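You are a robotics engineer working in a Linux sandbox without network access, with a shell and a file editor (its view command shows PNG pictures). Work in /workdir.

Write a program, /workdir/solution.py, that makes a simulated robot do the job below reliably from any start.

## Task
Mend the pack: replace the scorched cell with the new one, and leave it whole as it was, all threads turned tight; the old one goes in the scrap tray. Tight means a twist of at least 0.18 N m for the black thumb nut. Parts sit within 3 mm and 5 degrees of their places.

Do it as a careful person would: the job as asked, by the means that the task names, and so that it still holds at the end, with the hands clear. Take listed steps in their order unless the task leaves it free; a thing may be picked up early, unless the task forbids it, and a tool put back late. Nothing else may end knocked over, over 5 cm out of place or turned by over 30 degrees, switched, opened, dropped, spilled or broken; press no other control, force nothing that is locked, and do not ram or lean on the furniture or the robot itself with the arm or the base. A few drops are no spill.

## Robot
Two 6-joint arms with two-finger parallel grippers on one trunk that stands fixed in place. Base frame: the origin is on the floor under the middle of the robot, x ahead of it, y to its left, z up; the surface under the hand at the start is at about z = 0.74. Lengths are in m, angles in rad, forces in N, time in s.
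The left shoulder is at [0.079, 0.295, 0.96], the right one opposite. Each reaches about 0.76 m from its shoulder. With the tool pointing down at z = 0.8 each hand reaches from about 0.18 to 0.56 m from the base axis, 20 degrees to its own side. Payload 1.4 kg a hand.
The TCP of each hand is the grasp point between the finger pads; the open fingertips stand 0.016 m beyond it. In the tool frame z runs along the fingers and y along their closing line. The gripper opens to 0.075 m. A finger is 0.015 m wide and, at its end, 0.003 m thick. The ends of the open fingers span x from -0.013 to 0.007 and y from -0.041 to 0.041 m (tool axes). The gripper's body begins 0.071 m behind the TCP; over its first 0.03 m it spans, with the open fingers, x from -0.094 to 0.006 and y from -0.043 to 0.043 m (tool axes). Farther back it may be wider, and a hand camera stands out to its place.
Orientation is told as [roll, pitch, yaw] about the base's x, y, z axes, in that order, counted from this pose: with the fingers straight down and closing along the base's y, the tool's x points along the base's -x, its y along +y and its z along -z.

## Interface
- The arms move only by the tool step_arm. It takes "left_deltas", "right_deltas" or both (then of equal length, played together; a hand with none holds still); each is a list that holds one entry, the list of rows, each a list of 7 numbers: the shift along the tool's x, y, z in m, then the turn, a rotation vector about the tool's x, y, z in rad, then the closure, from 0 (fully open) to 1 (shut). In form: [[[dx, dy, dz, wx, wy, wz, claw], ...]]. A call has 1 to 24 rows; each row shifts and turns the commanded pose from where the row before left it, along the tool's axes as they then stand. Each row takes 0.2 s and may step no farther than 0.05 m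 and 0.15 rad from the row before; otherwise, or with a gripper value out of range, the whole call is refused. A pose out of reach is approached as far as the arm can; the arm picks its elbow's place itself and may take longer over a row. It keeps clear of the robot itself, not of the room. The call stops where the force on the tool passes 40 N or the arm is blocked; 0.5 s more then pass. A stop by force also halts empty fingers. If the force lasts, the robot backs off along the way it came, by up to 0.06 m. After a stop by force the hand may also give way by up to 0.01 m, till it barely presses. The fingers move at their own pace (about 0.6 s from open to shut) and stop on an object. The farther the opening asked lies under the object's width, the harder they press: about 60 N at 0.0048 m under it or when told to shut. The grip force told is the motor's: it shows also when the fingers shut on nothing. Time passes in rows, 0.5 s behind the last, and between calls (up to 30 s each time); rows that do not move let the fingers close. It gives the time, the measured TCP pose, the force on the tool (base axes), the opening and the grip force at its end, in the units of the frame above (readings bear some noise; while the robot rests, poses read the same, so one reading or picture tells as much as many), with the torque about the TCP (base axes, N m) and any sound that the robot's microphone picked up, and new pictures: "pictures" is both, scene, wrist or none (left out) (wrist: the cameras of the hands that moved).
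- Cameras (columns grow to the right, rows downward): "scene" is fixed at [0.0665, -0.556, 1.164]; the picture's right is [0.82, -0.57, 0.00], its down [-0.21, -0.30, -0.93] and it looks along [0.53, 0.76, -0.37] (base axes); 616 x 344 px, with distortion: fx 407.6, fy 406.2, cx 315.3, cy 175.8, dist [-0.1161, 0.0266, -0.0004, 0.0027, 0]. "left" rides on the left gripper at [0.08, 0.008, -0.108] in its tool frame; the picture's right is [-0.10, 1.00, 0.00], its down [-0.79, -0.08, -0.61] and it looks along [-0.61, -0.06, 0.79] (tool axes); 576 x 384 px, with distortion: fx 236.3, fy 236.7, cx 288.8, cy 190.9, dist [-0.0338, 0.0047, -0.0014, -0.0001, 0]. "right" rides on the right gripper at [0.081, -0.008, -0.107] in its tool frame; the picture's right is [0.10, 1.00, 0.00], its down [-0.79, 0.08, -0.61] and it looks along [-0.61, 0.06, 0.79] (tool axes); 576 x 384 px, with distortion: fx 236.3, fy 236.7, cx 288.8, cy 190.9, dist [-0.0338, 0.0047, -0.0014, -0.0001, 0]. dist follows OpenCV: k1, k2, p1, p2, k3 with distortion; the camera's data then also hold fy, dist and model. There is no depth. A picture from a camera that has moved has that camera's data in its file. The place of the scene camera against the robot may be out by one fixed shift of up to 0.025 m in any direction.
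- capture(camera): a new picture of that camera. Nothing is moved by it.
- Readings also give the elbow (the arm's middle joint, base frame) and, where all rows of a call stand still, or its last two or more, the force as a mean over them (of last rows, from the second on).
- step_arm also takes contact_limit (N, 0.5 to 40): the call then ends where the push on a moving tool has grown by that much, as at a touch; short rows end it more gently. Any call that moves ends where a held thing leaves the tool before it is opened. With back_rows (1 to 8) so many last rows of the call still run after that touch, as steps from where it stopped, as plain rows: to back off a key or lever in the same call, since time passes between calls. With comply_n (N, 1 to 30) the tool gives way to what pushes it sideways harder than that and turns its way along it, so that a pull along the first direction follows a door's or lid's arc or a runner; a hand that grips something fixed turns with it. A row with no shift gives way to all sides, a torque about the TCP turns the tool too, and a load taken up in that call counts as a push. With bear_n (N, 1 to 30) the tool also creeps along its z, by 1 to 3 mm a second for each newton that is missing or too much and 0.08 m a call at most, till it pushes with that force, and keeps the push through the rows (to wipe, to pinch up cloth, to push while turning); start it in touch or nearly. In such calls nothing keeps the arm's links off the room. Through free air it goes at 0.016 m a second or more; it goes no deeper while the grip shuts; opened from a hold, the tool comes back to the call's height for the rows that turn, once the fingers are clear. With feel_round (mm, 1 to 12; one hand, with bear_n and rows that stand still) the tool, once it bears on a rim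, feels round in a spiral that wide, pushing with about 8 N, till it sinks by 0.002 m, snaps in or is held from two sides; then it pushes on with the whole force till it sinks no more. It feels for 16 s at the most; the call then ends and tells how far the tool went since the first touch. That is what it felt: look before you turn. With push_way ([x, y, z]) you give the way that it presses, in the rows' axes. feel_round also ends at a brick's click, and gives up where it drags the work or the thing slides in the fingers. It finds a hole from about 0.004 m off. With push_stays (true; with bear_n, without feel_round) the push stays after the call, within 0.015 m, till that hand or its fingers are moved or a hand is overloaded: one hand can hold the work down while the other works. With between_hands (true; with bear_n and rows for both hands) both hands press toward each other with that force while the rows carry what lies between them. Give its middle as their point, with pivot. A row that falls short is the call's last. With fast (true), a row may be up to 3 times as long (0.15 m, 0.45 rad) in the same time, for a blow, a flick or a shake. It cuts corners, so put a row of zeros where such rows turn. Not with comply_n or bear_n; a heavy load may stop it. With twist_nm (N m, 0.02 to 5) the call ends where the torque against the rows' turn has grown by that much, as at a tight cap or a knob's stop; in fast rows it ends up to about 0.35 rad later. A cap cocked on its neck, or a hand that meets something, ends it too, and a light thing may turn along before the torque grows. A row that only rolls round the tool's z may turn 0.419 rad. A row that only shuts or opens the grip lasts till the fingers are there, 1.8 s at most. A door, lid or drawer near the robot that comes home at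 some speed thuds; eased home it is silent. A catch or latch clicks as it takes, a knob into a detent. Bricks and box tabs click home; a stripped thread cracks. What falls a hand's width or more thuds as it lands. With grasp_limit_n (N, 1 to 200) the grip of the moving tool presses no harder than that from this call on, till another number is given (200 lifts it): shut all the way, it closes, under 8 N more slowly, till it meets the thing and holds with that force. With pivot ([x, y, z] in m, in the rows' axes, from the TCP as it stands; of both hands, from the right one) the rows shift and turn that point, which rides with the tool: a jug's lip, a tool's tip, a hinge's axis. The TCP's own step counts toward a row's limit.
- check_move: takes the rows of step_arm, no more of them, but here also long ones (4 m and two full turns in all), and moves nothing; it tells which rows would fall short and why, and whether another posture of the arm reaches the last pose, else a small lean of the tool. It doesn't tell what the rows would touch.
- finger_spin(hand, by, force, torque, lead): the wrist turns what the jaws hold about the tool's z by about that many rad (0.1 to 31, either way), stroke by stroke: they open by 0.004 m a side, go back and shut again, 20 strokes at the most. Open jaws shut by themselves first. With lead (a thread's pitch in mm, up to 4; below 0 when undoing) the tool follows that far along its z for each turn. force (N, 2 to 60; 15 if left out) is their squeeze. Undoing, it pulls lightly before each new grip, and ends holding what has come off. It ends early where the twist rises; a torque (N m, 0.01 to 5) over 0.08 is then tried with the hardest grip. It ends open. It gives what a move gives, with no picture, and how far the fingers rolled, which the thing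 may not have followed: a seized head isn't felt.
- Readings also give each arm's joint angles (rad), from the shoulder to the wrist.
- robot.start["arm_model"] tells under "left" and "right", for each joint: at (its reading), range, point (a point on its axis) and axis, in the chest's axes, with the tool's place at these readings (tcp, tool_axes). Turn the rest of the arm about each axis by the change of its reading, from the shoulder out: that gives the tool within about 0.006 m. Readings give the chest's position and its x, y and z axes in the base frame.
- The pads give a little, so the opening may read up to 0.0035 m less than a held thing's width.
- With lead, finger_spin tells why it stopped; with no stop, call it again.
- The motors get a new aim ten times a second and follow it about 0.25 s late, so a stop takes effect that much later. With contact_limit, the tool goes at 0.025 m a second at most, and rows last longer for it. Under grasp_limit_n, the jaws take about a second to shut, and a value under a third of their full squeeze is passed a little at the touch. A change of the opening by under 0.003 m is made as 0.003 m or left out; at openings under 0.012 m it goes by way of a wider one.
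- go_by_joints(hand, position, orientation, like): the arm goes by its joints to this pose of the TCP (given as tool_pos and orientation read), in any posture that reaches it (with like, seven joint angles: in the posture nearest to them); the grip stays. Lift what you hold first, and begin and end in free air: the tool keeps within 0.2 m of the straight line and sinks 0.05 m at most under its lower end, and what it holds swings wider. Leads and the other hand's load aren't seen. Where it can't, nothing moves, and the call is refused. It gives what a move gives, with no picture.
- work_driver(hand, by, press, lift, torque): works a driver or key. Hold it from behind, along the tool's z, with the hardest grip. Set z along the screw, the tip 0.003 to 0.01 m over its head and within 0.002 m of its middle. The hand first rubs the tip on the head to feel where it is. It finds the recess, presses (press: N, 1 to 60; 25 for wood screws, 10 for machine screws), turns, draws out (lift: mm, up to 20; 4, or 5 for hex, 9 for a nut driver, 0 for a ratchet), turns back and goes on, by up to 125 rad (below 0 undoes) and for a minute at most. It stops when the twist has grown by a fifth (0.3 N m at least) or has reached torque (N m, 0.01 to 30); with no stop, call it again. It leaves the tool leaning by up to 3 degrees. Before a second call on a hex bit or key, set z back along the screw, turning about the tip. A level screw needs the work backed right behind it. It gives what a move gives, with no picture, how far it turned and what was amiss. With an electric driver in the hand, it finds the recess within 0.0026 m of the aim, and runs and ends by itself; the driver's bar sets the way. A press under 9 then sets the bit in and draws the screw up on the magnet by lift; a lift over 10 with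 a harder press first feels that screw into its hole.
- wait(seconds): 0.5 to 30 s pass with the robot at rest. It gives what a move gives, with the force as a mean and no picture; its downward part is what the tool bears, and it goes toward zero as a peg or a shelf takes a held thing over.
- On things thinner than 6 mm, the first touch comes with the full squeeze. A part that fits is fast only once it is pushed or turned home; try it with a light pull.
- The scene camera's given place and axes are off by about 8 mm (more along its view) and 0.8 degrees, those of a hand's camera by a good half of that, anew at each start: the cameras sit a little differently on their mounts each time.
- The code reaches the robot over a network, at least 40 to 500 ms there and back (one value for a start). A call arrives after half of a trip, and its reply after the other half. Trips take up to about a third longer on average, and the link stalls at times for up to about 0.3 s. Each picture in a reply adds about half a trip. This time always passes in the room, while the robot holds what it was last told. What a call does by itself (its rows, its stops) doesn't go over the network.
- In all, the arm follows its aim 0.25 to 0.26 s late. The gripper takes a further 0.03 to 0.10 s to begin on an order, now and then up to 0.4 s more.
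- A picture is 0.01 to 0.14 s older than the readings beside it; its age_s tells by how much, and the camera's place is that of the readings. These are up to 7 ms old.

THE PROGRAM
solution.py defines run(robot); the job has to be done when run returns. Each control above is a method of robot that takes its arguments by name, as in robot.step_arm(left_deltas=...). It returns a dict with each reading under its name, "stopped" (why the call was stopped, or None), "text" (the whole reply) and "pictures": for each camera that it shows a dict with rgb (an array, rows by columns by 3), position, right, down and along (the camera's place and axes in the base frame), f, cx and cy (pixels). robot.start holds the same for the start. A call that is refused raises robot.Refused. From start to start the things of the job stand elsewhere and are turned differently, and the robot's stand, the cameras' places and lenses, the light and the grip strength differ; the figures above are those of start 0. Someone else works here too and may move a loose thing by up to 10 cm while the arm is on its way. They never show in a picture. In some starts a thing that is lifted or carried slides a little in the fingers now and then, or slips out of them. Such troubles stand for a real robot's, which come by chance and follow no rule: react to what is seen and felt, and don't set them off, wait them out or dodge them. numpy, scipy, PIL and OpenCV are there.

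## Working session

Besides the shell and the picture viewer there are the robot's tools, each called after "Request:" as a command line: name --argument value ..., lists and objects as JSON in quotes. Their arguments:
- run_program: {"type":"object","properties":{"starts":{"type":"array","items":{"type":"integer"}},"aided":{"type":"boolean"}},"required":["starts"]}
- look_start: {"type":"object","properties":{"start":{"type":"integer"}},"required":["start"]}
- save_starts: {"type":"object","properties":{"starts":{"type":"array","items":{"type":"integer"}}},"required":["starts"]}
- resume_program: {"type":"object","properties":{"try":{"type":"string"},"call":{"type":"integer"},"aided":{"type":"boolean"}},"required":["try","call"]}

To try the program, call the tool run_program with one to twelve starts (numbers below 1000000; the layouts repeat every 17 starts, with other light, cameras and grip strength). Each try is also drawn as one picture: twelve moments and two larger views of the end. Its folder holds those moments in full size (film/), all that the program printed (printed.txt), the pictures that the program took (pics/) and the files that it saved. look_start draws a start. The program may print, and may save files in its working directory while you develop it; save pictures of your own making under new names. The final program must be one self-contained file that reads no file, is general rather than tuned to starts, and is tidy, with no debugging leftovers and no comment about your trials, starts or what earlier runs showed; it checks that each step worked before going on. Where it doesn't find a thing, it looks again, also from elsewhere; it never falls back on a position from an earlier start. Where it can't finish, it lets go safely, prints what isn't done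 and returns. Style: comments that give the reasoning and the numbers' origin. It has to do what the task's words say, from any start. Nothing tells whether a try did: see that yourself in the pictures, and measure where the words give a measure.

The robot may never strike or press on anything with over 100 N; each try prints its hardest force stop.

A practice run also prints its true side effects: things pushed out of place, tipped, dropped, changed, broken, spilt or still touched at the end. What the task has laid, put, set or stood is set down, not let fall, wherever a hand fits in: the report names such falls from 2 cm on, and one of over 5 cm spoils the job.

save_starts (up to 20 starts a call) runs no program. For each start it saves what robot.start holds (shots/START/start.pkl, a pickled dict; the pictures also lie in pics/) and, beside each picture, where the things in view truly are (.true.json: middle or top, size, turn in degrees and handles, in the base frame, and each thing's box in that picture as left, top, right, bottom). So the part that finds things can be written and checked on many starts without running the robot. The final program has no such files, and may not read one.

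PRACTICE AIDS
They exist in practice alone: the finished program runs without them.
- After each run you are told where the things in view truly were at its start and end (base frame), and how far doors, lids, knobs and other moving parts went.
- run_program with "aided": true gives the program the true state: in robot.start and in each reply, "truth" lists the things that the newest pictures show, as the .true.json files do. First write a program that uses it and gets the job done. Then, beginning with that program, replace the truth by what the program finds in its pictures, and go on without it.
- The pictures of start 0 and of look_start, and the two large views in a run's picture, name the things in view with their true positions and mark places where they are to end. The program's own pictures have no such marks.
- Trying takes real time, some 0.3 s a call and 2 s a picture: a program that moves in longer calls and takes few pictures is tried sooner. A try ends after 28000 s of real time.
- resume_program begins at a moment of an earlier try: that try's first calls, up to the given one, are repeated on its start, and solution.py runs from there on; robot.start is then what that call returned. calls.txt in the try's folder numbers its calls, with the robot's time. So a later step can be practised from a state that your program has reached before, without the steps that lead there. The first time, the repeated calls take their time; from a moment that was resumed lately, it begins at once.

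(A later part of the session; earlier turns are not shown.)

```bash
cd /workdir && wc -l src/*.py && cat lg.sh && cat src/f_hands.py
```

```text
   94 src/a_head.py
  186 src/b_model.py
  360 src/c_edges.py
  230 src/d_arm.py
  331 src/e_bench.py
  255 src/f_hands.py
  255 src/g_job.py
 1711 total
#!/bin/sh
# lg.sh RUN FROM_REGEX [N] [grep -v regex]
awk -v p="$2" '$0~p{f=1} f' runs/$1*/note.txt | grep -v "${4:-spot }" | sed 's/  */ /g; s/\[ /[/g' | cut -c1-190 | head -${3:-100}
# ---------------------------------------------------------------- picking and placing

# Where a part is to go: the poses that will do, a bonus for each, and the motions (in the bench frame)
# that the hand must be able to make from there.
Goals = namedtuple("Goals", "places bonus motions")
LIFT = up([0, 30 * MM])
TOUCH = 6.5  # N; on the way down, the joints' friction alone reads up to 4
REGRASP = 0.06  # the merit that one more putting down and picking up is worth


class Handler(Bench):
    """Moves parts about. A hand pose's merit is mainly the room, in rad, that it leaves the arm's joints."""

    def room(self, arm, shape, hands, relief, motions):
        """The joints' room at these hand poses and through the motions; -1 where the hand would touch something."""
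        flat = hands.reshape(-1, 4, 4)
        room = np.full(len(flat), -1.0)
        at = np.flatnonzero((flat[:, 2, 2] < -0.45) & (np.abs(flat[:, 2, 1]) < 0.3))  # pointing down, jaws about level
        at = at[relief.gap(flat[at], BODY_POINTS, 10 * MM) > 8 * MM]
        at = at[relief.gap(flat[at], np.vstack([finger_points(shape.opening), finger_points(shape.width)]), 3 * MM) > 1.5 * MM]
        room[at] = np.inf
        for motion in motions:
            room[at] = np.minimum(room[at], arm.solve(motion @ flat[at])[1])
            at = at[room[at] > 0]
        # A near miss counts like a cramped joint.
        room[at] = np.minimum(room[at], np.maximum(0.12, 10 * relief.gap(flat[at], BODY_POINTS, 20 * MM)))
        return room.reshape(hands.shape[:-2])

    def rate(self, arm, part, goals, grasps):
        """The merit of handling a part at each goal, in each of its spins, by each grasp."""
        hands = (goals.places[:, None] @ part.shape.spins)[:, :, None] @ grasps
        room = self.room(arm, part.shape, hands, self.relief(part), goals.motions)
        # At a tilt of 25 degrees a finger's wedge stands upright; from the front the camera sees the most.
        taste = -0.1 * np.abs(hands[..., 2, 0] + np.sin(25 * DEG)) - 0.3 * np.abs(hands[..., 2, 1]) - 0.03 * hands[..., 0, 0]
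        merit = np.minimum(room, 0.25) + taste - 0.03 * (arm is not self.arm) + np.reshape(goals.bonus, (-1, 1, 1))
        return np.where(room > 0.06, merit, -np.inf)

    def space(self, part, places):
        """How far the part would be, at these poses, from anything but bare mat."""
        free = self.bare & (self.relief(part).within(Relief.CELL) == 0)
        free = cv2.distanceTransform(free.astype(np.uint8), cv2.DIST_L2, 5) * Relief.CELL
        return free[Relief.cells(apply(places, part.shape.sparse))].min(-1)

    def clearings(self, part, rest, yaws, count, apart):
        """The best few places on the mat before the pack where the part can be put down in this rest."""
        spots = Relief.spots(10 * MM, (0.3, 0.4))
        spots = spots[(spots[:, 0] < -0.06) & (norm(spots[:, :2] - part.nook, axis=1) < 0.3)]
        places = pose(spots)[:, None] @ turn(yaws) @ rest
        space = self.space(part, places)
        bonus = np.where(space > 15 * MM, 3 * np.minimum(space - 35 * MM, 0), -np.inf) - 0.5 * norm(spots[:, :2] - part.nook, axis=1)[:, None]
        best, chosen = bonus.max(1), []
        while len(chosen) < count and best.max() > -np.inf:
            chosen.append(best.argmax())
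            best[norm(spots - spots[chosen[-1]], axis=1) < apart] = -np.inf
        fine = bonus[chosen] > -np.inf
        return Goals(places[chosen][fine], bonus[chosen][fine], LIFT)

    def detours(self, part, direct):
        """Ways to a goal by putting the part down and taking it anew, from the merits of the direct ones.

        Returns the merit of each arm's each grasp, and the places to put it down with the merit of going on.
        """
        shape = part.shape
        halts = [self.clearings(part, rest, np.arange(0, 360 if abs(rest[2, 2]) < 0.5 else 1, 30) * DEG, 5, 80 * MM) for rest in shape.rests[:2]]
        halts = Goals(np.vstack([halt.places for halt in halts]), 0, LIFT)
        tables = np.array([self.rate(arm, part, halts, shape.grasps).max(1) for arm in self.arms])  # arm, halt, grasp
        held = direct
        for _ in range(3):
            onward = np.minimum(tables, held[:, None]).max((0, 2), initial=-np.inf) - REGRASP
            held = np.maximum(direct, np.minimum(tables, onward[:, None]).max(1, initial=-np.inf))
        return held, halts, onward

    def direct(self, part, goals):
        """For each arm and grasp, the merit of the best goal."""
        return np.array([self.rate(arm, part, goals, part.shape.grasps).max((0, 1), initial=-np.inf) for arm in self.arms])

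    def fetch(self, part, goals):
        """Gets the part into a hand so that it can be brought to one of the goals, and returns that one."""
        shape = part.shape
        for _ in range(4):
            if not part.holder:
                here = Goals(part.pose[None], 0, up([0, shape.draw if part.seated else 30 * MM]))
                picks = np.array([self.rate(arm, part, here, shape.grasps)[0] for arm in self.arms])  # arm, spin, grasp
                held = self.direct(part, goals)
                if np.minimum(picks.max(1), held).max() < 0:
                    held = self.detours(part, held)[0]
                # The weaker end decides, and the other breaks ties.
                merit = np.minimum(picks, held[:, None]) + 0.1 * (picks + held[:, None])
                if merit.max() == -np.inf:
                    raise Mishap(f"no grasp brings the {part.name} to its place")
                arm, spin, grasp = np.unravel_index(merit.argmax(), merit.shape)
                if self.arms[arm] is not self.arm:
                    self.use(self.arms[arm])
                self.pick(part, shape.spins[spin] @ shape.grasps[grasp])
            elif part.holder is not self.arm:
                self.use(part.holder)
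            goal = self.best_goal(part, goals)
            if goal is not None:
                return goal
            _, halts, onward = self.detours(part, self.direct(part, goals))
            halt = self.best_goal(part, halts, onward)
            if halt is None:
                raise Mishap(f"there is no place to take the {part.name} anew")
            self.set_down(part, halt)
        raise Mishap(f"the {part.name} doesn't come to lie right")

    def best_goal(self, part, goals, onward=np.inf):
        """The best of the goals for the part as it is held, or None."""
        merit, onward = self.rate(self.arm, part, goals, inv(part.pose)[None])[..., 0], np.reshape(onward, (-1, 1))
        merit = np.minimum(merit, onward) + 0.1 * merit
        if merit.max(initial=-np.inf) == -np.inf:
            return None
        place, spin = np.unravel_index(merit.argmax(), merit.shape)
        return goals.places[place] @ part.shape.spins[spin]

    def watch(self, thing, shift, angle):
        """Looks at a thing, which has to be where it was."""
        if not self.look(thing, shift, angle):
            raise Mishap(f"the {thing.name} isn't where it was")
        for other in self.lost():
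            self.spot(other)
            if other.missing:
                raise Mishap(f"the {other.name} isn't where it was")

    def pick(self, part, grasp):
        """Takes the part by this grasp, looking all the way down, and draws it clear."""
        arm, shape = self.arm, part.shape
        leeway = 1 if part.seated else 3
        self.travel(up(28 * MM) @ part.pose @ grasp)
        arm.play(arm.pause(1, shape.opening))
        self.watch(part, leeway, leeway)
        if not part.seated:
            now, flipped = (self.sight.agreement(shape, part.pose @ flip) for flip in (shape.flips[0], shape.flips[-1]))
            if flipped > now + 0.1:
                part.pose = part.pose @ shape.flips[-1]
                raise Mishap(f"the {part.name} is the other way round")
            if self.room(arm, shape, part.pose @ grasp, self.relief(part), LIFT[:1]) < 0:
                raise Mishap(f"the {part.name} needs another grasp")
        for height in (28 * MM, 0):  # at the first, the fingertips are just above the part
            arm.move(up(height) @ part.pose @ grasp)
            self.watch(part, 1.5, 1.5)
            arm.settle(part.pose @ grasp if height == 0 else up(height) @ part.pose @ grasp, [GRIP], 2.5 * MM if height else 1 * MM)
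        arm.play(arm.pause(1, 0), grasp_limit_n=shape.force)
        if abs(arm.width - shape.width) > 4 * MM:
            arm.play(arm.pause(1, shape.opening))
            raise Mishap(f"the fingers missed the {part.name}")
        draw = shape.draw if part.seated else 15 * MM
        start = arm.tool
        self.hold(part)
        self.rise(start, draw)
        self.look()

    def hold(self, part):
        """Notes that the jaws have shut on the part, which centres it between them."""
        place = inv(self.arm.tool) @ part.pose
        part.pose = part.taken = pose(-apply(place, part.shape.grip * Z)[1] * Y) @ place
        part.holder, part.seated, self.arm.held = self.arm, False, part

    def rise(self, start, height):
        """Raises the hand straight up from this pose, in steps that keep it from dragging the pack sideways."""
        arm = self.arm
        for step in np.linspace(0, height, int(np.ceil(height / (9 * MM))) + 1)[1:]:
            arm.correct(arm.sideways(start, GRIP), 0.5)
            arm.move(up(step) @ start, 0.005)

    def height_over(self, goal):
        """How high the held part is over its goal."""
        part = self.arm.held
        return (apply(self.arm.tool @ part.pose, part.shape.middle) - apply(goal, part.shape.middle))[2]

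    def lower(self, goal, heights, limit=TOUCH):
        """Aims the held part at these heights over its goal in turn, till it is down or pushes with `limit`.

        Returns whether it went through them freely. The arm pushes with 1.5 to 6 N for each mm that it is held back.
        """
        arm, part = self.arm, self.arm.held
        hand = goal @ inv(part.pose)
        for height in heights:
            arm.correct(arm.sideways(hand, apply(part.pose, part.shape.middle)), 0.5)
            arm.move(up(height) @ hand, 0.005)
            if arm.push > limit:
                arm.move(up(height + arm.push / 4 * MM) @ hand, 0.005)
                return False
            if self.height_over(goal) < -0.7 * MM:
                return False
        return True

    def let_go(self, floor):
        """Opens the jaws and sees that the part stays put."""
        arm, part = self.arm, self.arm.held
        part.pose, part.floor, part.holder, arm.held = arm.tool @ part.pose, floor, None, None
        arm.play(arm.pause(1, part.shape.opening))
        self.watch(part, 2, 2)

    def set_down(self, part, goal, into=None):
        """Stands the held part on the mat, or in the tray `into`."""
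        arm = self.arm
        self.travel(goal @ inv(part.pose))
        for height in (30 * MM, 10 * MM):
            if into:
                before = into.middle
                self.watch(into, 3, 2)
                goal = pose((into.middle - before) * [1, 1, 0]) @ goal
            else:
                self.look()
            if self.lost() or not into and self.space(part, goal) < 8 * MM:
                raise Mishap(f"the place for the {part.name} isn't free")
            if self.room(arm, part.shape, goal @ inv(part.pose), self.relief(), LIFT[:1]) < 0:
                raise Mishap(f"the {part.name} has shifted in the fingers")
            arm.move(up(height) @ goal @ inv(part.pose))
        self.lower(goal, np.r_[6, np.arange(3, -11, -1.5)] * MM)
        if self.height_over(goal) > 7 * MM:
            raise Mishap(f"something is in the way of the {part.name}")
        self.let_go(apply(goal, part.shape.points)[:, 2].min())

    def insert(self, part, goal):
        """Lowers the held part into the pack until it bears on its seat."""
        arm, shape = self.arm, part.shape

        def hand(height, offset=(0, 0, 0)):
            return pose(offset) @ up(height) @ goal @ inv(part.pose)

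        # What is held hides much of the pack, so the first look is taken from a little aside.
        self.travel(hand(shape.draw, -45 * MM * X), roughly=True)
        self.look()
        self.travel(hand(0))
        self.look()
        if self.room(arm, shape, hand(0), self.relief(), up([0, shape.draw])) < 0.02:
            raise Mishap(f"the {part.name} has shifted in the fingers")
        over = shape.entry + 7 * MM
        if shape.draw > over + 10 * MM:  # a cell first passes between its neighbours, with 4 mm to spare
            arm.move(hand(shape.draw + 3 * MM))
            arm.settle(hand(shape.draw + 3 * MM), apply(part.pose, shape.keys), 1.2 * MM, level=True)
            if not self.lower(goal, np.arange(shape.draw, over, -4 * MM)):
                raise Mishap(f"the {part.name} doesn't pass")
        # A picture tells the least along its line of sight, so the retries go that way first.
        ahead, aside = unit(hand(0)[:3, 0] * [1, 1, 0]), hand(0)[:3, 1]
        for a, b in ((0, 0), (1, 0), (-1, 0), (0, 1), (0, -1), (2, 0), (-2, 0), (0, 0)):
            offset = (a * ahead + b * aside) * 1.1 * MM
            arm.move(hand(over, offset), 0.005)
            arm.wound[:] = 0
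            self.look()
            arm.move(hand(shape.entry + 1.5 * MM, offset), 0.003)
            arm.settle(hand(shape.entry + 1.5 * MM, offset), apply(part.pose, shape.keys), 0.5 * MM, level=True)
            place = pose(offset) @ goal
            # Once it is well inside, a snug fit is given a firm push, though not one that slides it in the jaws.
            if self.lower(place, shape.entry - np.arange(0, 10, 1.5) * MM) and self.height_over(goal) < shape.entry - 4 * MM:
                self.lower(place, np.arange(shape.entry - 12 * MM, 4 * MM, -3.5 * MM), 20)
                self.lower(place, np.arange(3, -12, -1.5) * MM, 20)
            self.look()
            if self.height_over(goal) < min(3 * MM, shape.entry / 2):
                return
        raise Mishap(f"the {part.name} doesn't go in")
```

```bash
cd /workdir && cat src/g_job.py
```

```text
# ---------------------------------------------------------------- the job

PITCH = 1 * MM
NUT_FREE = NUT_SEAT + 5.8 * MM  # a nut leaves its thread here, still 2.5 mm down over the stud's tip
# The tilted hand turns a nut about the upright, between the yaws `low` and `high`, and goes back with open jaws.
Strokes = namedtuple("Strokes", "arm tilt low high")


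class Job(Handler):

    def plan_strokes(self, nut):
        """The arm and tilt with the longest stroke at this nut."""
        yaws, relief, plans = np.arange(-200, 201, 5) * DEG, self.relief(nut), []
        for arm in self.arms:
            for tilt in np.arange(20, 46, 5) * DEG:
                hands = tool_pose(apply(nut.seat, NUT.grip * Z), yaws, tilt)
                fine = self.room(arm, NUT, hands, relief, up([0, 16 * MM])) > 0.08
                ends = np.flatnonzero(np.diff(np.r_[0, fine, 0])).reshape(-1, 2)
                for first, last in ends:
                    span = min(yaws[last - 1] - yaws[first], 180 * DEG)
                    middle = (yaws[last - 1] + yaws[first]) / 2
                    merit = span - 1.5 * abs(tilt - 25 * DEG) - 20 * DEG * (arm is not self.arm)
                    plans.append((merit, Strokes(arm, tilt, middle - span / 2, middle + span / 2)))
        plans = [plan for plan in plans if plan[1].high - plan[1].low > 30 * DEG]
        if not plans:
            raise Unfinished(f"neither arm can turn the {nut.name}")
        return max(plans, key=lambda plan: plan[0])[1]

    @staticmethod
    def at_nut(nut, strokes, yaw, rise=0):
        """The hand round the nut at this yaw, raised by `rise`."""
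        return up(nut.floor - NUT_SEAT + rise) @ tool_pose(apply(nut.seat, NUT.grip * Z), yaw, strokes.tilt)

    @staticmethod
    def set_height(nut, height):
        nut.floor = float(np.clip(height, NUT_SEAT, NUT_FREE))
        nut.pose = up(nut.floor - NUT_SEAT) @ nut.seat

    def nut_height(self, nut):
        """Looks at a nut on its stud and returns its height as seen."""
        if not self.look(nut, 0.4, 0):
            nut.seated = False
            raise Mishap(f"the {nut.name} is off its stud")
        height = nut.pose[2, 3]
        self.set_height(nut, nut.floor)
        return height

    def reach_nut(self, nut, strokes, first, other):
        """Brings the open jaws round the nut at the yaw `first`, with looks over the whole stroke from `other`."""
        if strokes.arm is not self.arm:
            self.use(strokes.arm)
        for yaw in (other, (first + other) / 2, first):
            self.travel(self.at_nut(nut, strokes, yaw))
            self.look()
        self.arm.play(self.arm.pause(1, NUT.opening))
        self.arm.move(self.at_nut(nut, strokes, first))

    def stroke(self, nut, strokes, start, end, **options):
        """Shuts the jaws on the nut and turns it, following its thread. Returns whether a twist stopped it."""
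        arm = self.arm
        arm.wound[:] = 0
        arm.settle(self.at_nut(nut, strokes, start), [GRIP], 1 * MM)
        arm.play(arm.pause(1, 0), grasp_limit_n=NUT.force)
        if abs(arm.width - NUT.width) > 4 * MM:
            arm.play(arm.pause(1, NUT.opening))
            raise Mishap(f"the fingers missed the {nut.name}")
        yaws = np.linspace(start, end, 25)
        rises = np.clip(nut.floor + (yaws - start) / TURN * PITCH, NUT_SEAT, NUT_FREE) - nut.floor
        stopped = arm.play(arm.rows(self.at_nut(nut, strokes, yaws, rises), 0.04), **options)
        self.set_height(nut, nut.floor + (self.yaw(start) - start) / TURN * PITCH)
        return stopped

    def yaw(self, near):
        """The hand's yaw, within half a turn of `near`."""
        jaws = self.arm.tool[:3, 1]
        return near + (np.arctan2(-jaws[0], jaws[1]) - near + np.pi) % TURN - np.pi

    def go_back(self, nut, strokes, start):
        """Opens the jaws and takes them round the nut to the start of the next stroke."""
        arm = self.arm
        yaws = np.linspace(np.clip(self.yaw((strokes.low + strokes.high) / 2), strokes.low, strokes.high), start, 25)
        arm.play(arm.pause(3, NUT.opening) + arm.rows(self.at_nut(nut, strokes, yaws), 0.04))

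    def unscrew(self, nut):
        """Turns the nut off its thread, and ends holding it."""
        strokes = self.plan_strokes(nut)
        span = strokes.high - strokes.low
        self.reach_nut(nut, strokes, strokes.low, strokes.high)
        # The last stroke straddles the thread's end, so that the nut isn't let go once it is free.
        turning = max((NUT_FREE + 0.2 * MM - nut.floor) / PITCH * TURN - span / 2, 0)
        count = int(np.ceil(turning / span))
        for index, sweep in enumerate([turning / max(count, 1)] * count + [span] * int(np.ceil(3 * TURN / span))):
            if index % 4 == 0 or index >= count - 1:
                self.nut_height(nut)
            self.stroke(nut, strokes, strokes.low, strokes.low + sweep)
            if index >= count and self.lift_off(nut):
                return
            self.go_back(nut, strokes, strokes.low)
        raise Unfinished(f"the {nut.name} doesn't come off")

    def lift_off(self, nut):
        """Raises the gripped nut a little. If the pack comes along, it is still on its thread and is put back."""
        arm, start = self.arm, self.arm.tool
        self.hold(nut)
        self.rise(start, 7 * MM)
        # The pack's end may have risen with it, so this view is left loose and isn't learnt from.
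        doubt = nut.doubt(inv(nut.pose) @ pose(GRIP), spread((1.5, 0.5, 1.5), 1))
        fit = self.fit(arm.picture(), {nut: (nut.pose, doubt)}, unsteady=spread(1.5, 1))
        if (inv(fit.view) @ fit.pose(1))[2, 3] > NUT_FREE + 2 * MM:
            self.rise(up(7 * MM) @ start, NUT.draw - 5 * MM)
            self.look()
            return True
        arm.move(start, 0.005)
        nut.holder, nut.seated, arm.held = None, True, None
        self.set_height(nut, NUT_FREE)
        return False

    def start_nut(self, nut):
        """Puts the nut on its stud and turns it onto the thread before it is let go."""
        stud, tip = nut.seat[:3, 3], up(NUT_FREE - NUT_SEAT) @ nut.seat
        goal = self.fetch(nut, Goals(tip[None], 0, np.vstack([up([0, NUT.draw]), turn(np.array([-45, -90]) * DEG, Z, stud)])))
        arm = self.arm
        self.insert(nut, goal)
        hands = up(-1.5 * MM) @ turn(np.arange(0, -181, -5) * DEG, Z, stud) @ goal @ inv(nut.pose)
        hands = hands[np.logical_and.accumulate(arm.solve(hands)[1] > 0.03)]
        arm.play(arm.rows(hands, 0.04))
        nut.holder, nut.seated, arm.held = None, True, None
        self.set_height(nut, NUT_FREE - 0.3 * MM)
        arm.play(arm.pause(1, NUT.opening))
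        self.nut_height(nut)

    def screw_on(self, nut):
        """Runs the nut down and turns it tight."""
        if not nut.seated:
            self.start_nut(nut)
        strokes = self.plan_strokes(nut)
        span = strokes.high - strokes.low
        self.reach_nut(nut, strokes, strokes.high, strokes.low)
        for index in range(int(9 * TURN / span)):
            if index % 4 == 0:
                seen = self.nut_height(nut)
                if abs(seen - nut.floor) > 1 * MM:
                    self.set_height(nut, seen)
            if self.stroke(nut, strokes, strokes.high, strokes.low, twist_nm=0.3) and self.is_tight(nut, strokes):
                self.arm.play(self.arm.pause(1, NUT.opening))
                if self.nut_height(nut) < NUT_SEAT + 1.2 * MM:
                    return self.set_height(nut, NUT_SEAT)
                self.unscrew(nut)
                raise Mishap(f"the {nut.name} jammed above the cover")
            self.go_back(nut, strokes, strokes.high)
        raise Unfinished(f"the {nut.name} doesn't get tight")

    def is_tight(self, nut, strokes):
        """Turns the gripped nut on by small steps, and tells whether the twist at rest gets to 0.38 N m.

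        That is the 0.18 asked for and 0.2 for the joints' friction in the reading. The jaws slip at about 0.55.
        """
        arm = self.arm
        yaw = self.yaw((strokes.low + strokes.high) / 2)
        for yaw in np.arange(yaw - 3 * DEG, max(yaw - 30 * DEG, strokes.low - 4 * DEG), -4 * DEG):
            arm.play(arm.rows(self.at_nut(nut, strokes, yaw)) + arm.pause(3))
            if arm.twist > 0.38:
                return True
        return False

    def put_aside(self, part):
        """Stands a part upright on the mat."""
        if part.holder or part.seated or part.floor > 1 * MM or part.pose[2, 2] < 0.9:
            yaws = np.array([0] if part.shape.is_round else [0, -20, 20]) * DEG
            self.set_down(part, self.fetch(part, self.clearings(part, part.shape.rests[0], yaws, 20, 30 * MM)))

    def take_off(self, part):
        if part.shape is NUT and part.seated:
            self.unscrew(part)
        self.put_aside(part)

    def find_scorched(self):
        """Tells the scorched cell from the others by its colours, and returns it."""
        for lookout in ((-60, 0, 150, 0, 25), (-60, 40, 150, -30, 25), (-70, -40, 170, 20, 15)):
            self.visit(lookout)
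            odds = np.array([self.sight.agreement(SCORCHED_CELL, cell.pose) - self.sight.agreement(GOOD_CELL, cell.pose) for cell in self.cells])
            if (odds > 0).sum() == 1:
                cell = self.cells[odds.argmax()]
                cell.name, cell.shape = "scorched cell", SCORCHED_CELL
                return cell
        raise Mishap("no one cell looks scorched")

    def in_tray(self, cell):
        return not cell.holder and (np.abs(apply(inv(self.tray.pose), cell.middle)) < np.array([45, 65, 45]) * MM).all()

    def scrap(self, cell):
        """Stands the cell in the scrap tray."""
        if not self.in_tray(cell):
            spots = np.array([(x, y, 4) for x in (-20, 0, 20) for y in (-40, -20, 0, 20, 40)]) * MM
            places = pose(apply(self.tray.shape.laid(self.tray.pose, 0), spots))
            self.set_down(cell, self.fetch(cell, Goals(places, -norm(spots, axis=1), up([0, 45 * MM]))), into=self.tray)
        if not self.in_tray(cell):
            raise Mishap("the scorched cell isn't in the tray")
        self.things.remove(cell)

    def is_home(self, part):
        """Whether the part lies in its seat: within 3 mm of it, the play that it has there, and fully down."""
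        points = np.vstack([part.shape.keys, part.shape.middle])
        off = apply(part.pose, points) - apply(part.seat, points)
        return norm(off[:, :2], axis=1).max() < 3 * MM and np.abs(off[:, 2]).max() < 1.5 * MM

    def put_back(self, part):
        """Brings a cell, the strip or the cover into its seat."""
        if part.holder or not self.is_home(part):
            self.insert(part, self.fetch(part, Goals(part.seat[None], 0, up([0, part.shape.draw]))))
            self.let_go(part.seat[2, 3])
        if not self.is_home(part):
            raise Mishap(f"the {part.name} isn't down in its seat")
        part.pose, part.seated = part.shape.laid(part.pose, part.seat[2, 3]), True

    def persist(self, what, step, *parts):
        """Does a step of the job, taking it up again after a mishap, once all things are found again."""
        self.doing = what
        for _ in range(8):
            try:
                for thing in self.lost() if self.sight else []:
                    self.find(thing)
                return step(*parts)
            except Mishap as mishap:
                print(f"While trying to {what}: {mishap}.")
                if not self.arm.held:
                    self.arm.play(self.arm.pause(1, max(self.arm.width, NUT.opening)))
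        raise Unfinished("it went wrong eight times")

    def mend(self):
        self.persist("look over the bench", self.survey)
        self.persist("stand the new cell up", self.put_aside, self.new_cell)
        for part in self.nuts + [self.cover, self.strip]:
            self.persist(f"take off the {part.name}", self.take_off, part)
        old = self.persist("find the scorched cell", self.find_scorched)
        self.persist("put the scorched cell in the tray", self.scrap, old)
        self.new_cell.seat = old.seat
        for part in (self.new_cell, self.strip, self.cover):
            self.persist(f"put in the {part.name}", self.put_back, part)
        for nut in self.nuts[::-1]:
            self.persist(f"screw on the {nut.name}", self.screw_on, nut)

    def retire(self):
        for arm in sorted(self.arms, key=lambda arm: arm is not self.arm):
            self.route(arm, arm.home)


def run(robot):
    job = Job(robot)
    try:
        job.mend()
        print("The pack is mended.")
    except Unfinished as reason:
        print(f"Not done: could not {job.doing}, as {reason}.")
    job.retire()
```

```bash
cd /workdir && cat src/e_bench.py
```

```text
# ---------------------------------------------------------------- knowing the bench

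class Thing:
    """A body and what is known of it. Its pose is told in the bench frame, or in its holder's tool frame.

    seat: its place in the pack. While it is seated there, it is a landmark.
    nook: where on the mat it is best put aside, so that the others find room too.
    """

    def __init__(self, name, shape, seat=None, nook=(-100, 100)):
        self.name, self.shape, self.seat, self.nook = name, shape, seat, np.array(nook) * MM
        self.pose, self.floor = seat, 0 if seat is None else seat[2, 3]
        self.seated, self.missing = seat is not None, seat is None
        self.holder = self.taken = None  # taken: its pose in the fingers when they shut, or after it last slid

    @property
    def middle(self):
        return apply(self.pose, self.shape.middle)

    def guess(self, shift, angle):
        """Its likely pose on its floor, and the covariance of that for this leeway in mm and degrees."""
        place, firm = self.shape.laid(self.pose, self.floor), 0.7
        change = log(inv(self.pose) @ place)
        if norm(change[:3]) > 5 * MM or norm(change[3:]) > 8 * DEG:  # it is leaning on something
            place, firm = self.pose, 3
        return place, self.doubt(inv(place) @ pose(self.middle), spread((shift, shift, firm), (firm, firm, angle)))

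    def doubt(self, frame, covariance):
        """A covariance, told about a frame in the thing's own, in its own axes. A round thing's spin is left alone."""
        carry = adjoint(frame)
        carry[5] *= not self.shape.is_round
        return carry @ covariance @ carry.T


class Relief:
    """How high these things stand over each cell of the bench."""

    CELL, HALF = 2.5 * MM, 240
    FLOOR = np.stack(np.meshgrid(*[np.arange(-HALF, HALF + 1) * CELL] * 2, [0], indexing="ij"), axis=-1)[:, :, 0]

    def __init__(self, things):
        points = np.vstack([apply(thing.pose, thing.shape.points) for thing in things])
        self.heights, self.widened = np.zeros(self.FLOOR.shape[:2], np.float32), {}
        np.maximum.at(self.heights, self.cells(points), points[:, 2])

    @staticmethod
    def spots(step, reach):
        """A grid of points on the mat, as far out along x and y as `reach`."""
        return np.stack(np.meshgrid(*(np.arange(-end, end, step) for end in reach), 0.0), axis=-1).reshape(-1, 3)

    @classmethod
    def cells(cls, points):
        at = np.clip(np.rint(points[..., :2] / cls.CELL).astype(int) + cls.HALF, 0, 2 * cls.HALF)
        return at[..., 0], at[..., 1]

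    def within(self, margin):
        """The greatest height within this margin of each cell."""
        if margin not in self.widened:
            disc = cv2.getStructuringElement(cv2.MORPH_ELLIPSE, (2 * round(margin / self.CELL) + 1,) * 2)
            self.widened[margin] = cv2.dilate(self.heights, disc)
        return self.widened[margin]

    def gap(self, frames, points, margin, floor=0):
        """For each frame, the least height of its points over whatever stands within the margin."""
        heights, gaps = np.maximum(self.within(margin), floor), []
        for some in np.array_split(frames, len(frames) // 1000 + 1):
            moved = apply(some, points)
            gaps.append((moved[..., 2] - heights[self.cells(moved)]).min(-1))
        return np.concatenate(gaps)


def finger_points(opening):
    return np.vstack([FINGER_POINTS[side] + side * opening / 2 * Y for side in (-1, 1)])


def arch(heights):
    """The lowest arch over a row of heights."""
    ramps = 0.05 * np.linspace(-1, 1, 101)[:, None] ** 3 * np.arange(len(heights))
    return ((heights - ramps).max(1, keepdims=True) + ramps).min(0)


# The left hand's lookouts (x, y, z in mm, yaw and tilt in degrees); the right one's are their mirror images.
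# Between them they show the mat all round the pack, and they turn each joint far enough to tell its errors.
LOOKOUTS = ((-130, 20, 200, 0, 5), (-70, -110, 190, -15, 30), (-10, 90, 180, -85, 22), (-70, 170, 180, 30, 15))
FAR_LOOKOUTS = ((-170, 250, 200, 0, 0), (20, 290, 180, -70, 15), (-200, -100, 200, -30, 0), (20, -60, 180, -75, 35))
# These are told in the base frame. They stay over the bench's near edge and well above the pack's height.
FIRST_VIEWS = tuple((260, y, 1020, yaw, tilt) for y, yaw, tilt in
                    ((140, -10, 25), (80, -35, 25), (250, -30, 20), (140, 25, 25), (100, 0, 10), (0, -20, 20)))
SIGHTED = 0.28  # the merit from which a sighting counts; a thing in plain view gets 0.35 to 0.8


class Bench:
    """What is on the bench, kept up to date from the hands' pictures, and safe ways for the hands over it."""

    def __init__(self, robot):
        self.arms = [Arm(robot, "left"), Arm(robot, "right")]
        self.fixture, self.base = Thing("fixture", FIXTURE, pose()), Thing("base", BASE, pose())
        self.cells = [Thing("cell", GOOD_CELL, pose((0, y * MM, CELL_SEAT))) for y in SOCKETS]
        self.strip = Thing("contact strip", STRIP, up(STRIP_SEAT), (-100, 0))
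        self.cover = Thing("cover", COVER, up(COVER_SEAT), (-170, 0))
        self.nuts = [Thing(side + " nut", NUT, pose((0, y * MM, NUT_SEAT)), (-100, 1.7 * y)) for side, y in zip(("left", "right"), STUDS)]
        self.tray, self.new_cell = Thing("scrap tray", TRAY), Thing("new cell", GOOD_CELL)
        self.leaflet, self.holder = self.scenery = Thing("leaflet", LEAFLET), Thing("cell holder", HOLDER)  # only to be kept clear of
        self.things = [self.fixture, self.base, *self.cells, self.strip, self.cover, *self.nuts, *self.scenery, self.tray, self.new_cell]
        self.bare = np.zeros(Relief.FLOOR.shape[:2], bool)  # where the mat showed when last seen
        self.arm, self.sight = self.arms[0], None  # the arm at work, and its last picture

    def relief(self, without=None):
        return Relief([thing for thing in self.things if not (thing.missing or thing.holder or thing is without)])

    # ------------------------------------------------------------ looking

    def bodies(self, sought):
        """The known things, and them and the hand as bodies; those in `sought` numbered, at the poses it gives."""
        arm, numbers = self.arm, {thing: k + 1 for k, thing in enumerate(sought)}
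        things = [thing for thing in self.things if thing in sought or not thing.missing and thing.holder in (None, arm)]
        bodies = []
        for thing in things:
            place, rides = sought[thing][0] if thing in sought else thing.pose, thing.holder is arm
            number = numbers.get(thing, 0 if thing.seated else None)
            bodies.append(Body(thing.shape.solids, inv(arm.mount) @ place if rides else place, rides, number))
        return things, bodies + arm.hand() + [Body(MAT, pose(), False, None)]

    def fit(self, picture, sought, unsteady=0):
        """Fits the view, and the things in `sought`, which gives a pose and a covariance for each."""
        view, doubt, _ = self.arm.view()
        # The bench frame goes with the pack, which has half a millimetre of play on its fixture.
        sought = {**sought, self.fixture: (pose(), spread((0.5, 0.5, 0.2), (0.1, 0.1, 0.2)) + unsteady)}
        return Fit(picture, view, self.bodies(sought)[1], [doubt + unsteady] + [doubt for _, doubt in sought.values()])

    def fit_with_held(self, picture, sought):
        """Fits these things and the held part, with ever more leeway for that until its outline is found."""
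        part, number, best = self.arm.held, len(sought) + 1, None
        for shift, angle in ((0.6, 1), (4, 7), (9, 20)):
            # The jaws leave it free to slide and turn in their own plane only.
            doubt = part.doubt(inv(part.taken) @ pose(GRIP), spread((shift, 0.4, shift), (0.7 + angle / 8, angle, 0.7 + angle / 8)))
            fit = self.fit(picture, {**sought, part: (part.taken, doubt)})
            slid = fit.shift[6 * number:6 * number + 6]
            strained = slid @ np.linalg.pinv(doubt, hermitian=True) @ slid > 12
            merit = fit.quality(number) - 0.1 * strained - 0.005 * shift
            if best is None or merit > best[0]:
                best = merit, fit, shift
            if merit > 0.65 and not strained:
                break
        merit, fit, shift = best
        if merit > 0.3:
            part.pose = self.arm.mount @ fit.pose(number)
            part.taken = part.pose if shift > 1 else part.taken
        return fit

    def look(self, thing=None, shift=2, angle=2):
        """Takes a picture and learns all it can from it. Returns whether `thing` is within this leeway of its place."""
        arm = self.arm
        picture = arm.picture()
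        sought = {thing: thing.guess(shift, angle)} if thing else {}
        fit = self.fit_with_held(picture, sought) if arm.held else self.fit(picture, sought)
        if thing and not fit.shows(1):
            thing.missing = True
            fit = self.fit(picture, {})
        elif thing:
            thing.pose, thing.missing = fit.pose(1), False
        due, found = fit.due[0] + fit.due[-1], fit.found[0] + fit.found[-1]
        if found > 0.4 * due or due < 20:
            arm.learn(fit.shift[:6], fit.doubt[:6, :6])
        self.take_stock(picture, thing)
        return thing is not None and not thing.missing

    def take_stock(self, picture, checked):
        """Notes where the mat is bare, and misses the loose things in whose places it shows."""
        things, bodies = self.bodies({})
        sight = self.sight = Sight(picture, self.arm.view()[0], bodies)
        for index, thing in enumerate(things):
            own = (sight.owner == index) & (sight.depth > 0)
            if not (thing.seated or thing.holder or thing is checked) and own.sum() >= 15 and sight.mat[own].mean() > 0.65:
                thing.missing = True
        in_sight = cv2.erode(((sight.owner == len(bodies) - 1) & (sight.depth > 0) & (sight.depth < 0.5)).astype(np.uint8), np.ones((5, 5)))
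        at, seen = sight.find(Relief.FLOOR)
        self.bare = np.where(seen & (in_sight[at] > 0), sight.mat[at], self.bare)

    def spot(self, thing, sight=None, beat=SIGHTED):
        """Searches a picture, by default the last, for a thing. A sighting counts if its merit beats the one given.

        Returns the merit: the likeness in colour times the share of outline found, less for a far or partial view.
        """
        sight, shape, was_missing = sight or self.sight, thing.shape, thing.missing
        thing.missing = True
        others = sight.hand + [body._replace(number=None) for body in self.bodies({})[1] if not body.rides]
        sight, thing.missing = Sight(sight.picture, sight.view, others), was_missing
        spots = Relief.spots(max(shape.size / 20, 5 * MM), (0.35, 0.6))
        spots[:, 2] = self.relief(thing).within(Relief.CELL)[Relief.cells(spots)]
        guesses = sight.scan(shape, spots[spots[:, 2] < 0.1], np.arange(0, 360, 15) * DEG)
        # What slips from the fingers may also have stayed where it was, or have dropped into its seat.
        for guess in guesses + [place for place in (thing.pose, thing.seat) if place is not None]:
            leeway = 2 + shape.size / MM / 40
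            doubt = thing.doubt(inv(guess) @ pose(apply(guess, shape.middle)), spread((leeway, leeway, 1.5), (1.5, 1.5, 5)))
            fit = Fit(sight.picture, sight.view, others + [Body(shape.solids, guess, False, 1)], [spread(0.01, 0.01), doubt])
            place = max((fit.pose(1) @ flip for flip in shape.flips), key=lambda place: sight.agreement(shape, place))
            merit = sight.likeness(shape, place, pose()[None])[0] * fit.found[1] / (fit.due[1] + 15)
            if fit.shows(1) and merit > beat:
                beat, thing.pose, thing.missing = merit, place, False
                thing.floor = apply(guess, shape.points)[:, 2].min()
        return beat

    def go_to(self, lookout, frame=pose()):
        x, y, z, yaw, tilt = lookout
        side = self.arm.side
        self.travel(frame @ tool_pose(np.array([x, side * y, z]) * MM, side * yaw * DEG, tilt * DEG), roughly=True)
        if self.arm.claw and not self.arm.held:
            self.arm.play(self.arm.pause(1, OPEN))

    def visit(self, lookout):
        self.go_to(lookout)
        self.look()
        return self.sight

    def find(self, thing):
        """Searches for a missing thing: from where the hand is, then from both hands' lookouts, nearest first."""
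        self.travel(self.arm.tool, roughly=True)
        self.look()
        last = thing.nook if thing.pose is None else thing.middle[:2]
        for arm in sorted(self.arms, key=lambda arm: arm is not self.arm):
            for lookout in sorted(LOOKOUTS + FAR_LOOKOUTS, key=lambda at: norm(np.array([at[0], arm.side * at[1]]) * MM - last)):
                self.spot(thing)
                if not thing.missing:
                    return
                self.use(arm)
                self.visit(lookout)
        self.spot(thing)
        if thing.missing:
            raise Unfinished(f"the {thing.name} is nowhere to be seen")

    def lost(self):
        return [thing for thing in self.things if thing.missing and thing not in self.scenery]

    def find_pack(self, pack):
        """Searches the present view for the whole pack, and ties this arm's bench frame to it."""
        arm = self.arm
        picture, view = arm.picture(), arm.view()[0]
        # Until then the camera's pitch is off by some degrees, so the pack may seem to hover or to be sunk.
        others = arm.hand() + [Body(MAT, up(-0.1), False, None)]
        spots = Relief.spots(12.5 * MM, (0.25, 0.4))
        guesses = Sight(picture, view, others).scan(pack, spots, np.arange(-80, 81, 10) * DEG, rise=20 * MM)
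        doubts = [spread(0.01, 0.01), spread((6, 6, 10), 4)]
        fits = [Fit(picture, view, others + [Body(pack.solids, guess, False, 1)], doubts) for guess in guesses]
        fits = [fit for fit in fits if fit.quality(1) > 0.6 and fit.found[1] > 100]
        if fits:
            arm.tie(view @ max(fits, key=lambda fit: fit.quality(1)).pose(1))
        return bool(fits)

    def find_leaflet(self, sights):
        """Places the leaflet behind the pack so that these pictures show the mat before its foot, and not on it."""
        points = np.array([(x, y, max(x, 0) * np.tan(60 * DEG)) for x in (-20, -6, 4, 12) for y in range(-200, 201, 25)]) * MM
        grid = np.stack(np.meshgrid(np.arange(60, 280, 6), np.arange(-300, 301, 15), 0), axis=-1).reshape(-1, 1, 3)
        places = (pose(grid * MM) @ turn(np.arange(-30, 31, 3) * DEG)).reshape(-1, 4, 4)
        right, wrong = np.zeros((2, len(places)))
        for sight in sights:
            at, seen = sight.find(apply(places, points))
            fits = sight.mat[at] == (points[:, 0] < 0)
            right, wrong = right + (seen & fits).sum(1), wrong + (seen & ~fits).sum(1)
        best = (right - 2 * wrong).argmax()
        if right[best] > 4 * wrong[best]:
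            self.leaflet.pose, self.leaflet.missing = places[best], False

    def survey(self):
        """Finds the pack from afar, has each arm find its own fingers and the pack from near, and searches the bench."""
        pack = Shape([solid.moved(thing.pose) for thing in self.things if thing.seated for solid in thing.shape.solids])
        left, right = self.arms
        self.use(left)
        for view in FIRST_VIEWS:
            self.go_to(view, inv(left.bench))
            if self.find_pack(pack):
                break
        else:
            raise Unfinished("the pack is nowhere to be seen")
        right.bench, sights = left.bench, []
        for arm in self.arms:
            self.use(arm)
            for lookout in LOOKOUTS + FAR_LOOKOUTS:
                self.go_to(lookout)
                if arm.find_fingers() and self.find_pack(pack):
                    break
            else:
                raise Unfinished(f"the {arm.name} hand doesn't see its fingers and the pack")
            sights += [self.visit(lookout) for lookout in LOOKOUTS]
        self.find_leaflet(sights)
        for thing in (self.holder, self.tray, self.new_cell):
            merit = SIGHTED
            for sight in sights:
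                merit = self.spot(thing, sight, merit)

    # ------------------------------------------------------------ travelling

    def use(self, arm):
        """Puts this arm to work, and the other out of its way."""
        for other in self.arms:
            if other is not arm and np.abs(other.joints - other.home).max() > 0.1:
                self.route(other, other.home)
        self.arm = arm

    def travel(self, goal, roughly=False):
        """Takes the hand to the lowest safe place straight over a goal; with `roughly`, over the nearest in reach."""
        end, room = self.arm.solve(goal, spare=0.12 * roughly)
        if room < 0 and not roughly:
            raise Mishap(f"a pose is out of the {self.arm.name} arm's reach")
        self.route(self.arm, end)

    def route(self, arm, end):
        """Goes straight up, and along the joints' direct way to these readings, arched over what is in the way."""
        relief = self.relief()
        points = np.vstack([finger_points(arm.width), BODY_POINTS] + ([apply(arm.held.pose, arm.held.shape.sparse)] if arm.held else []))
        path = np.linspace(arm.joints, end, 40)
        direct = poses = arm.true_pose(path)[0]
        lift = np.zeros(len(path))
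        for _ in range(6):
            # It stays 12 mm above a cell's height everywhere, since a loose thing may have been moved.
            short = 12 * MM - relief.gap(poses, points, 15 * MM, floor=65 * MM)
            if short.max() < 3 * MM:
                break
            lift = arch(np.maximum(lift + short, 0))
            path = arm.solve(up(lift) @ direct, path)[0]
            poses = arm.true_pose(path)[0]
        else:
            raise Mishap(f"the {arm.name} arm has no clear way")
        # The arm trails its aim by a quarter of a second: a row at rest keeps it from cutting the corner.
        rows = arm.rows_by_joints(path[:1], 0.02) + arm.pause() if lift[0] > 3 * MM else []
        arm.play(rows + arm.rows_by_joints(path, 0.03 if arm.held else 0.04))
        arm.wound[:] = 0
        arm.correct(poses[-1], 0.4)
        arm.wound[:] = 0
```

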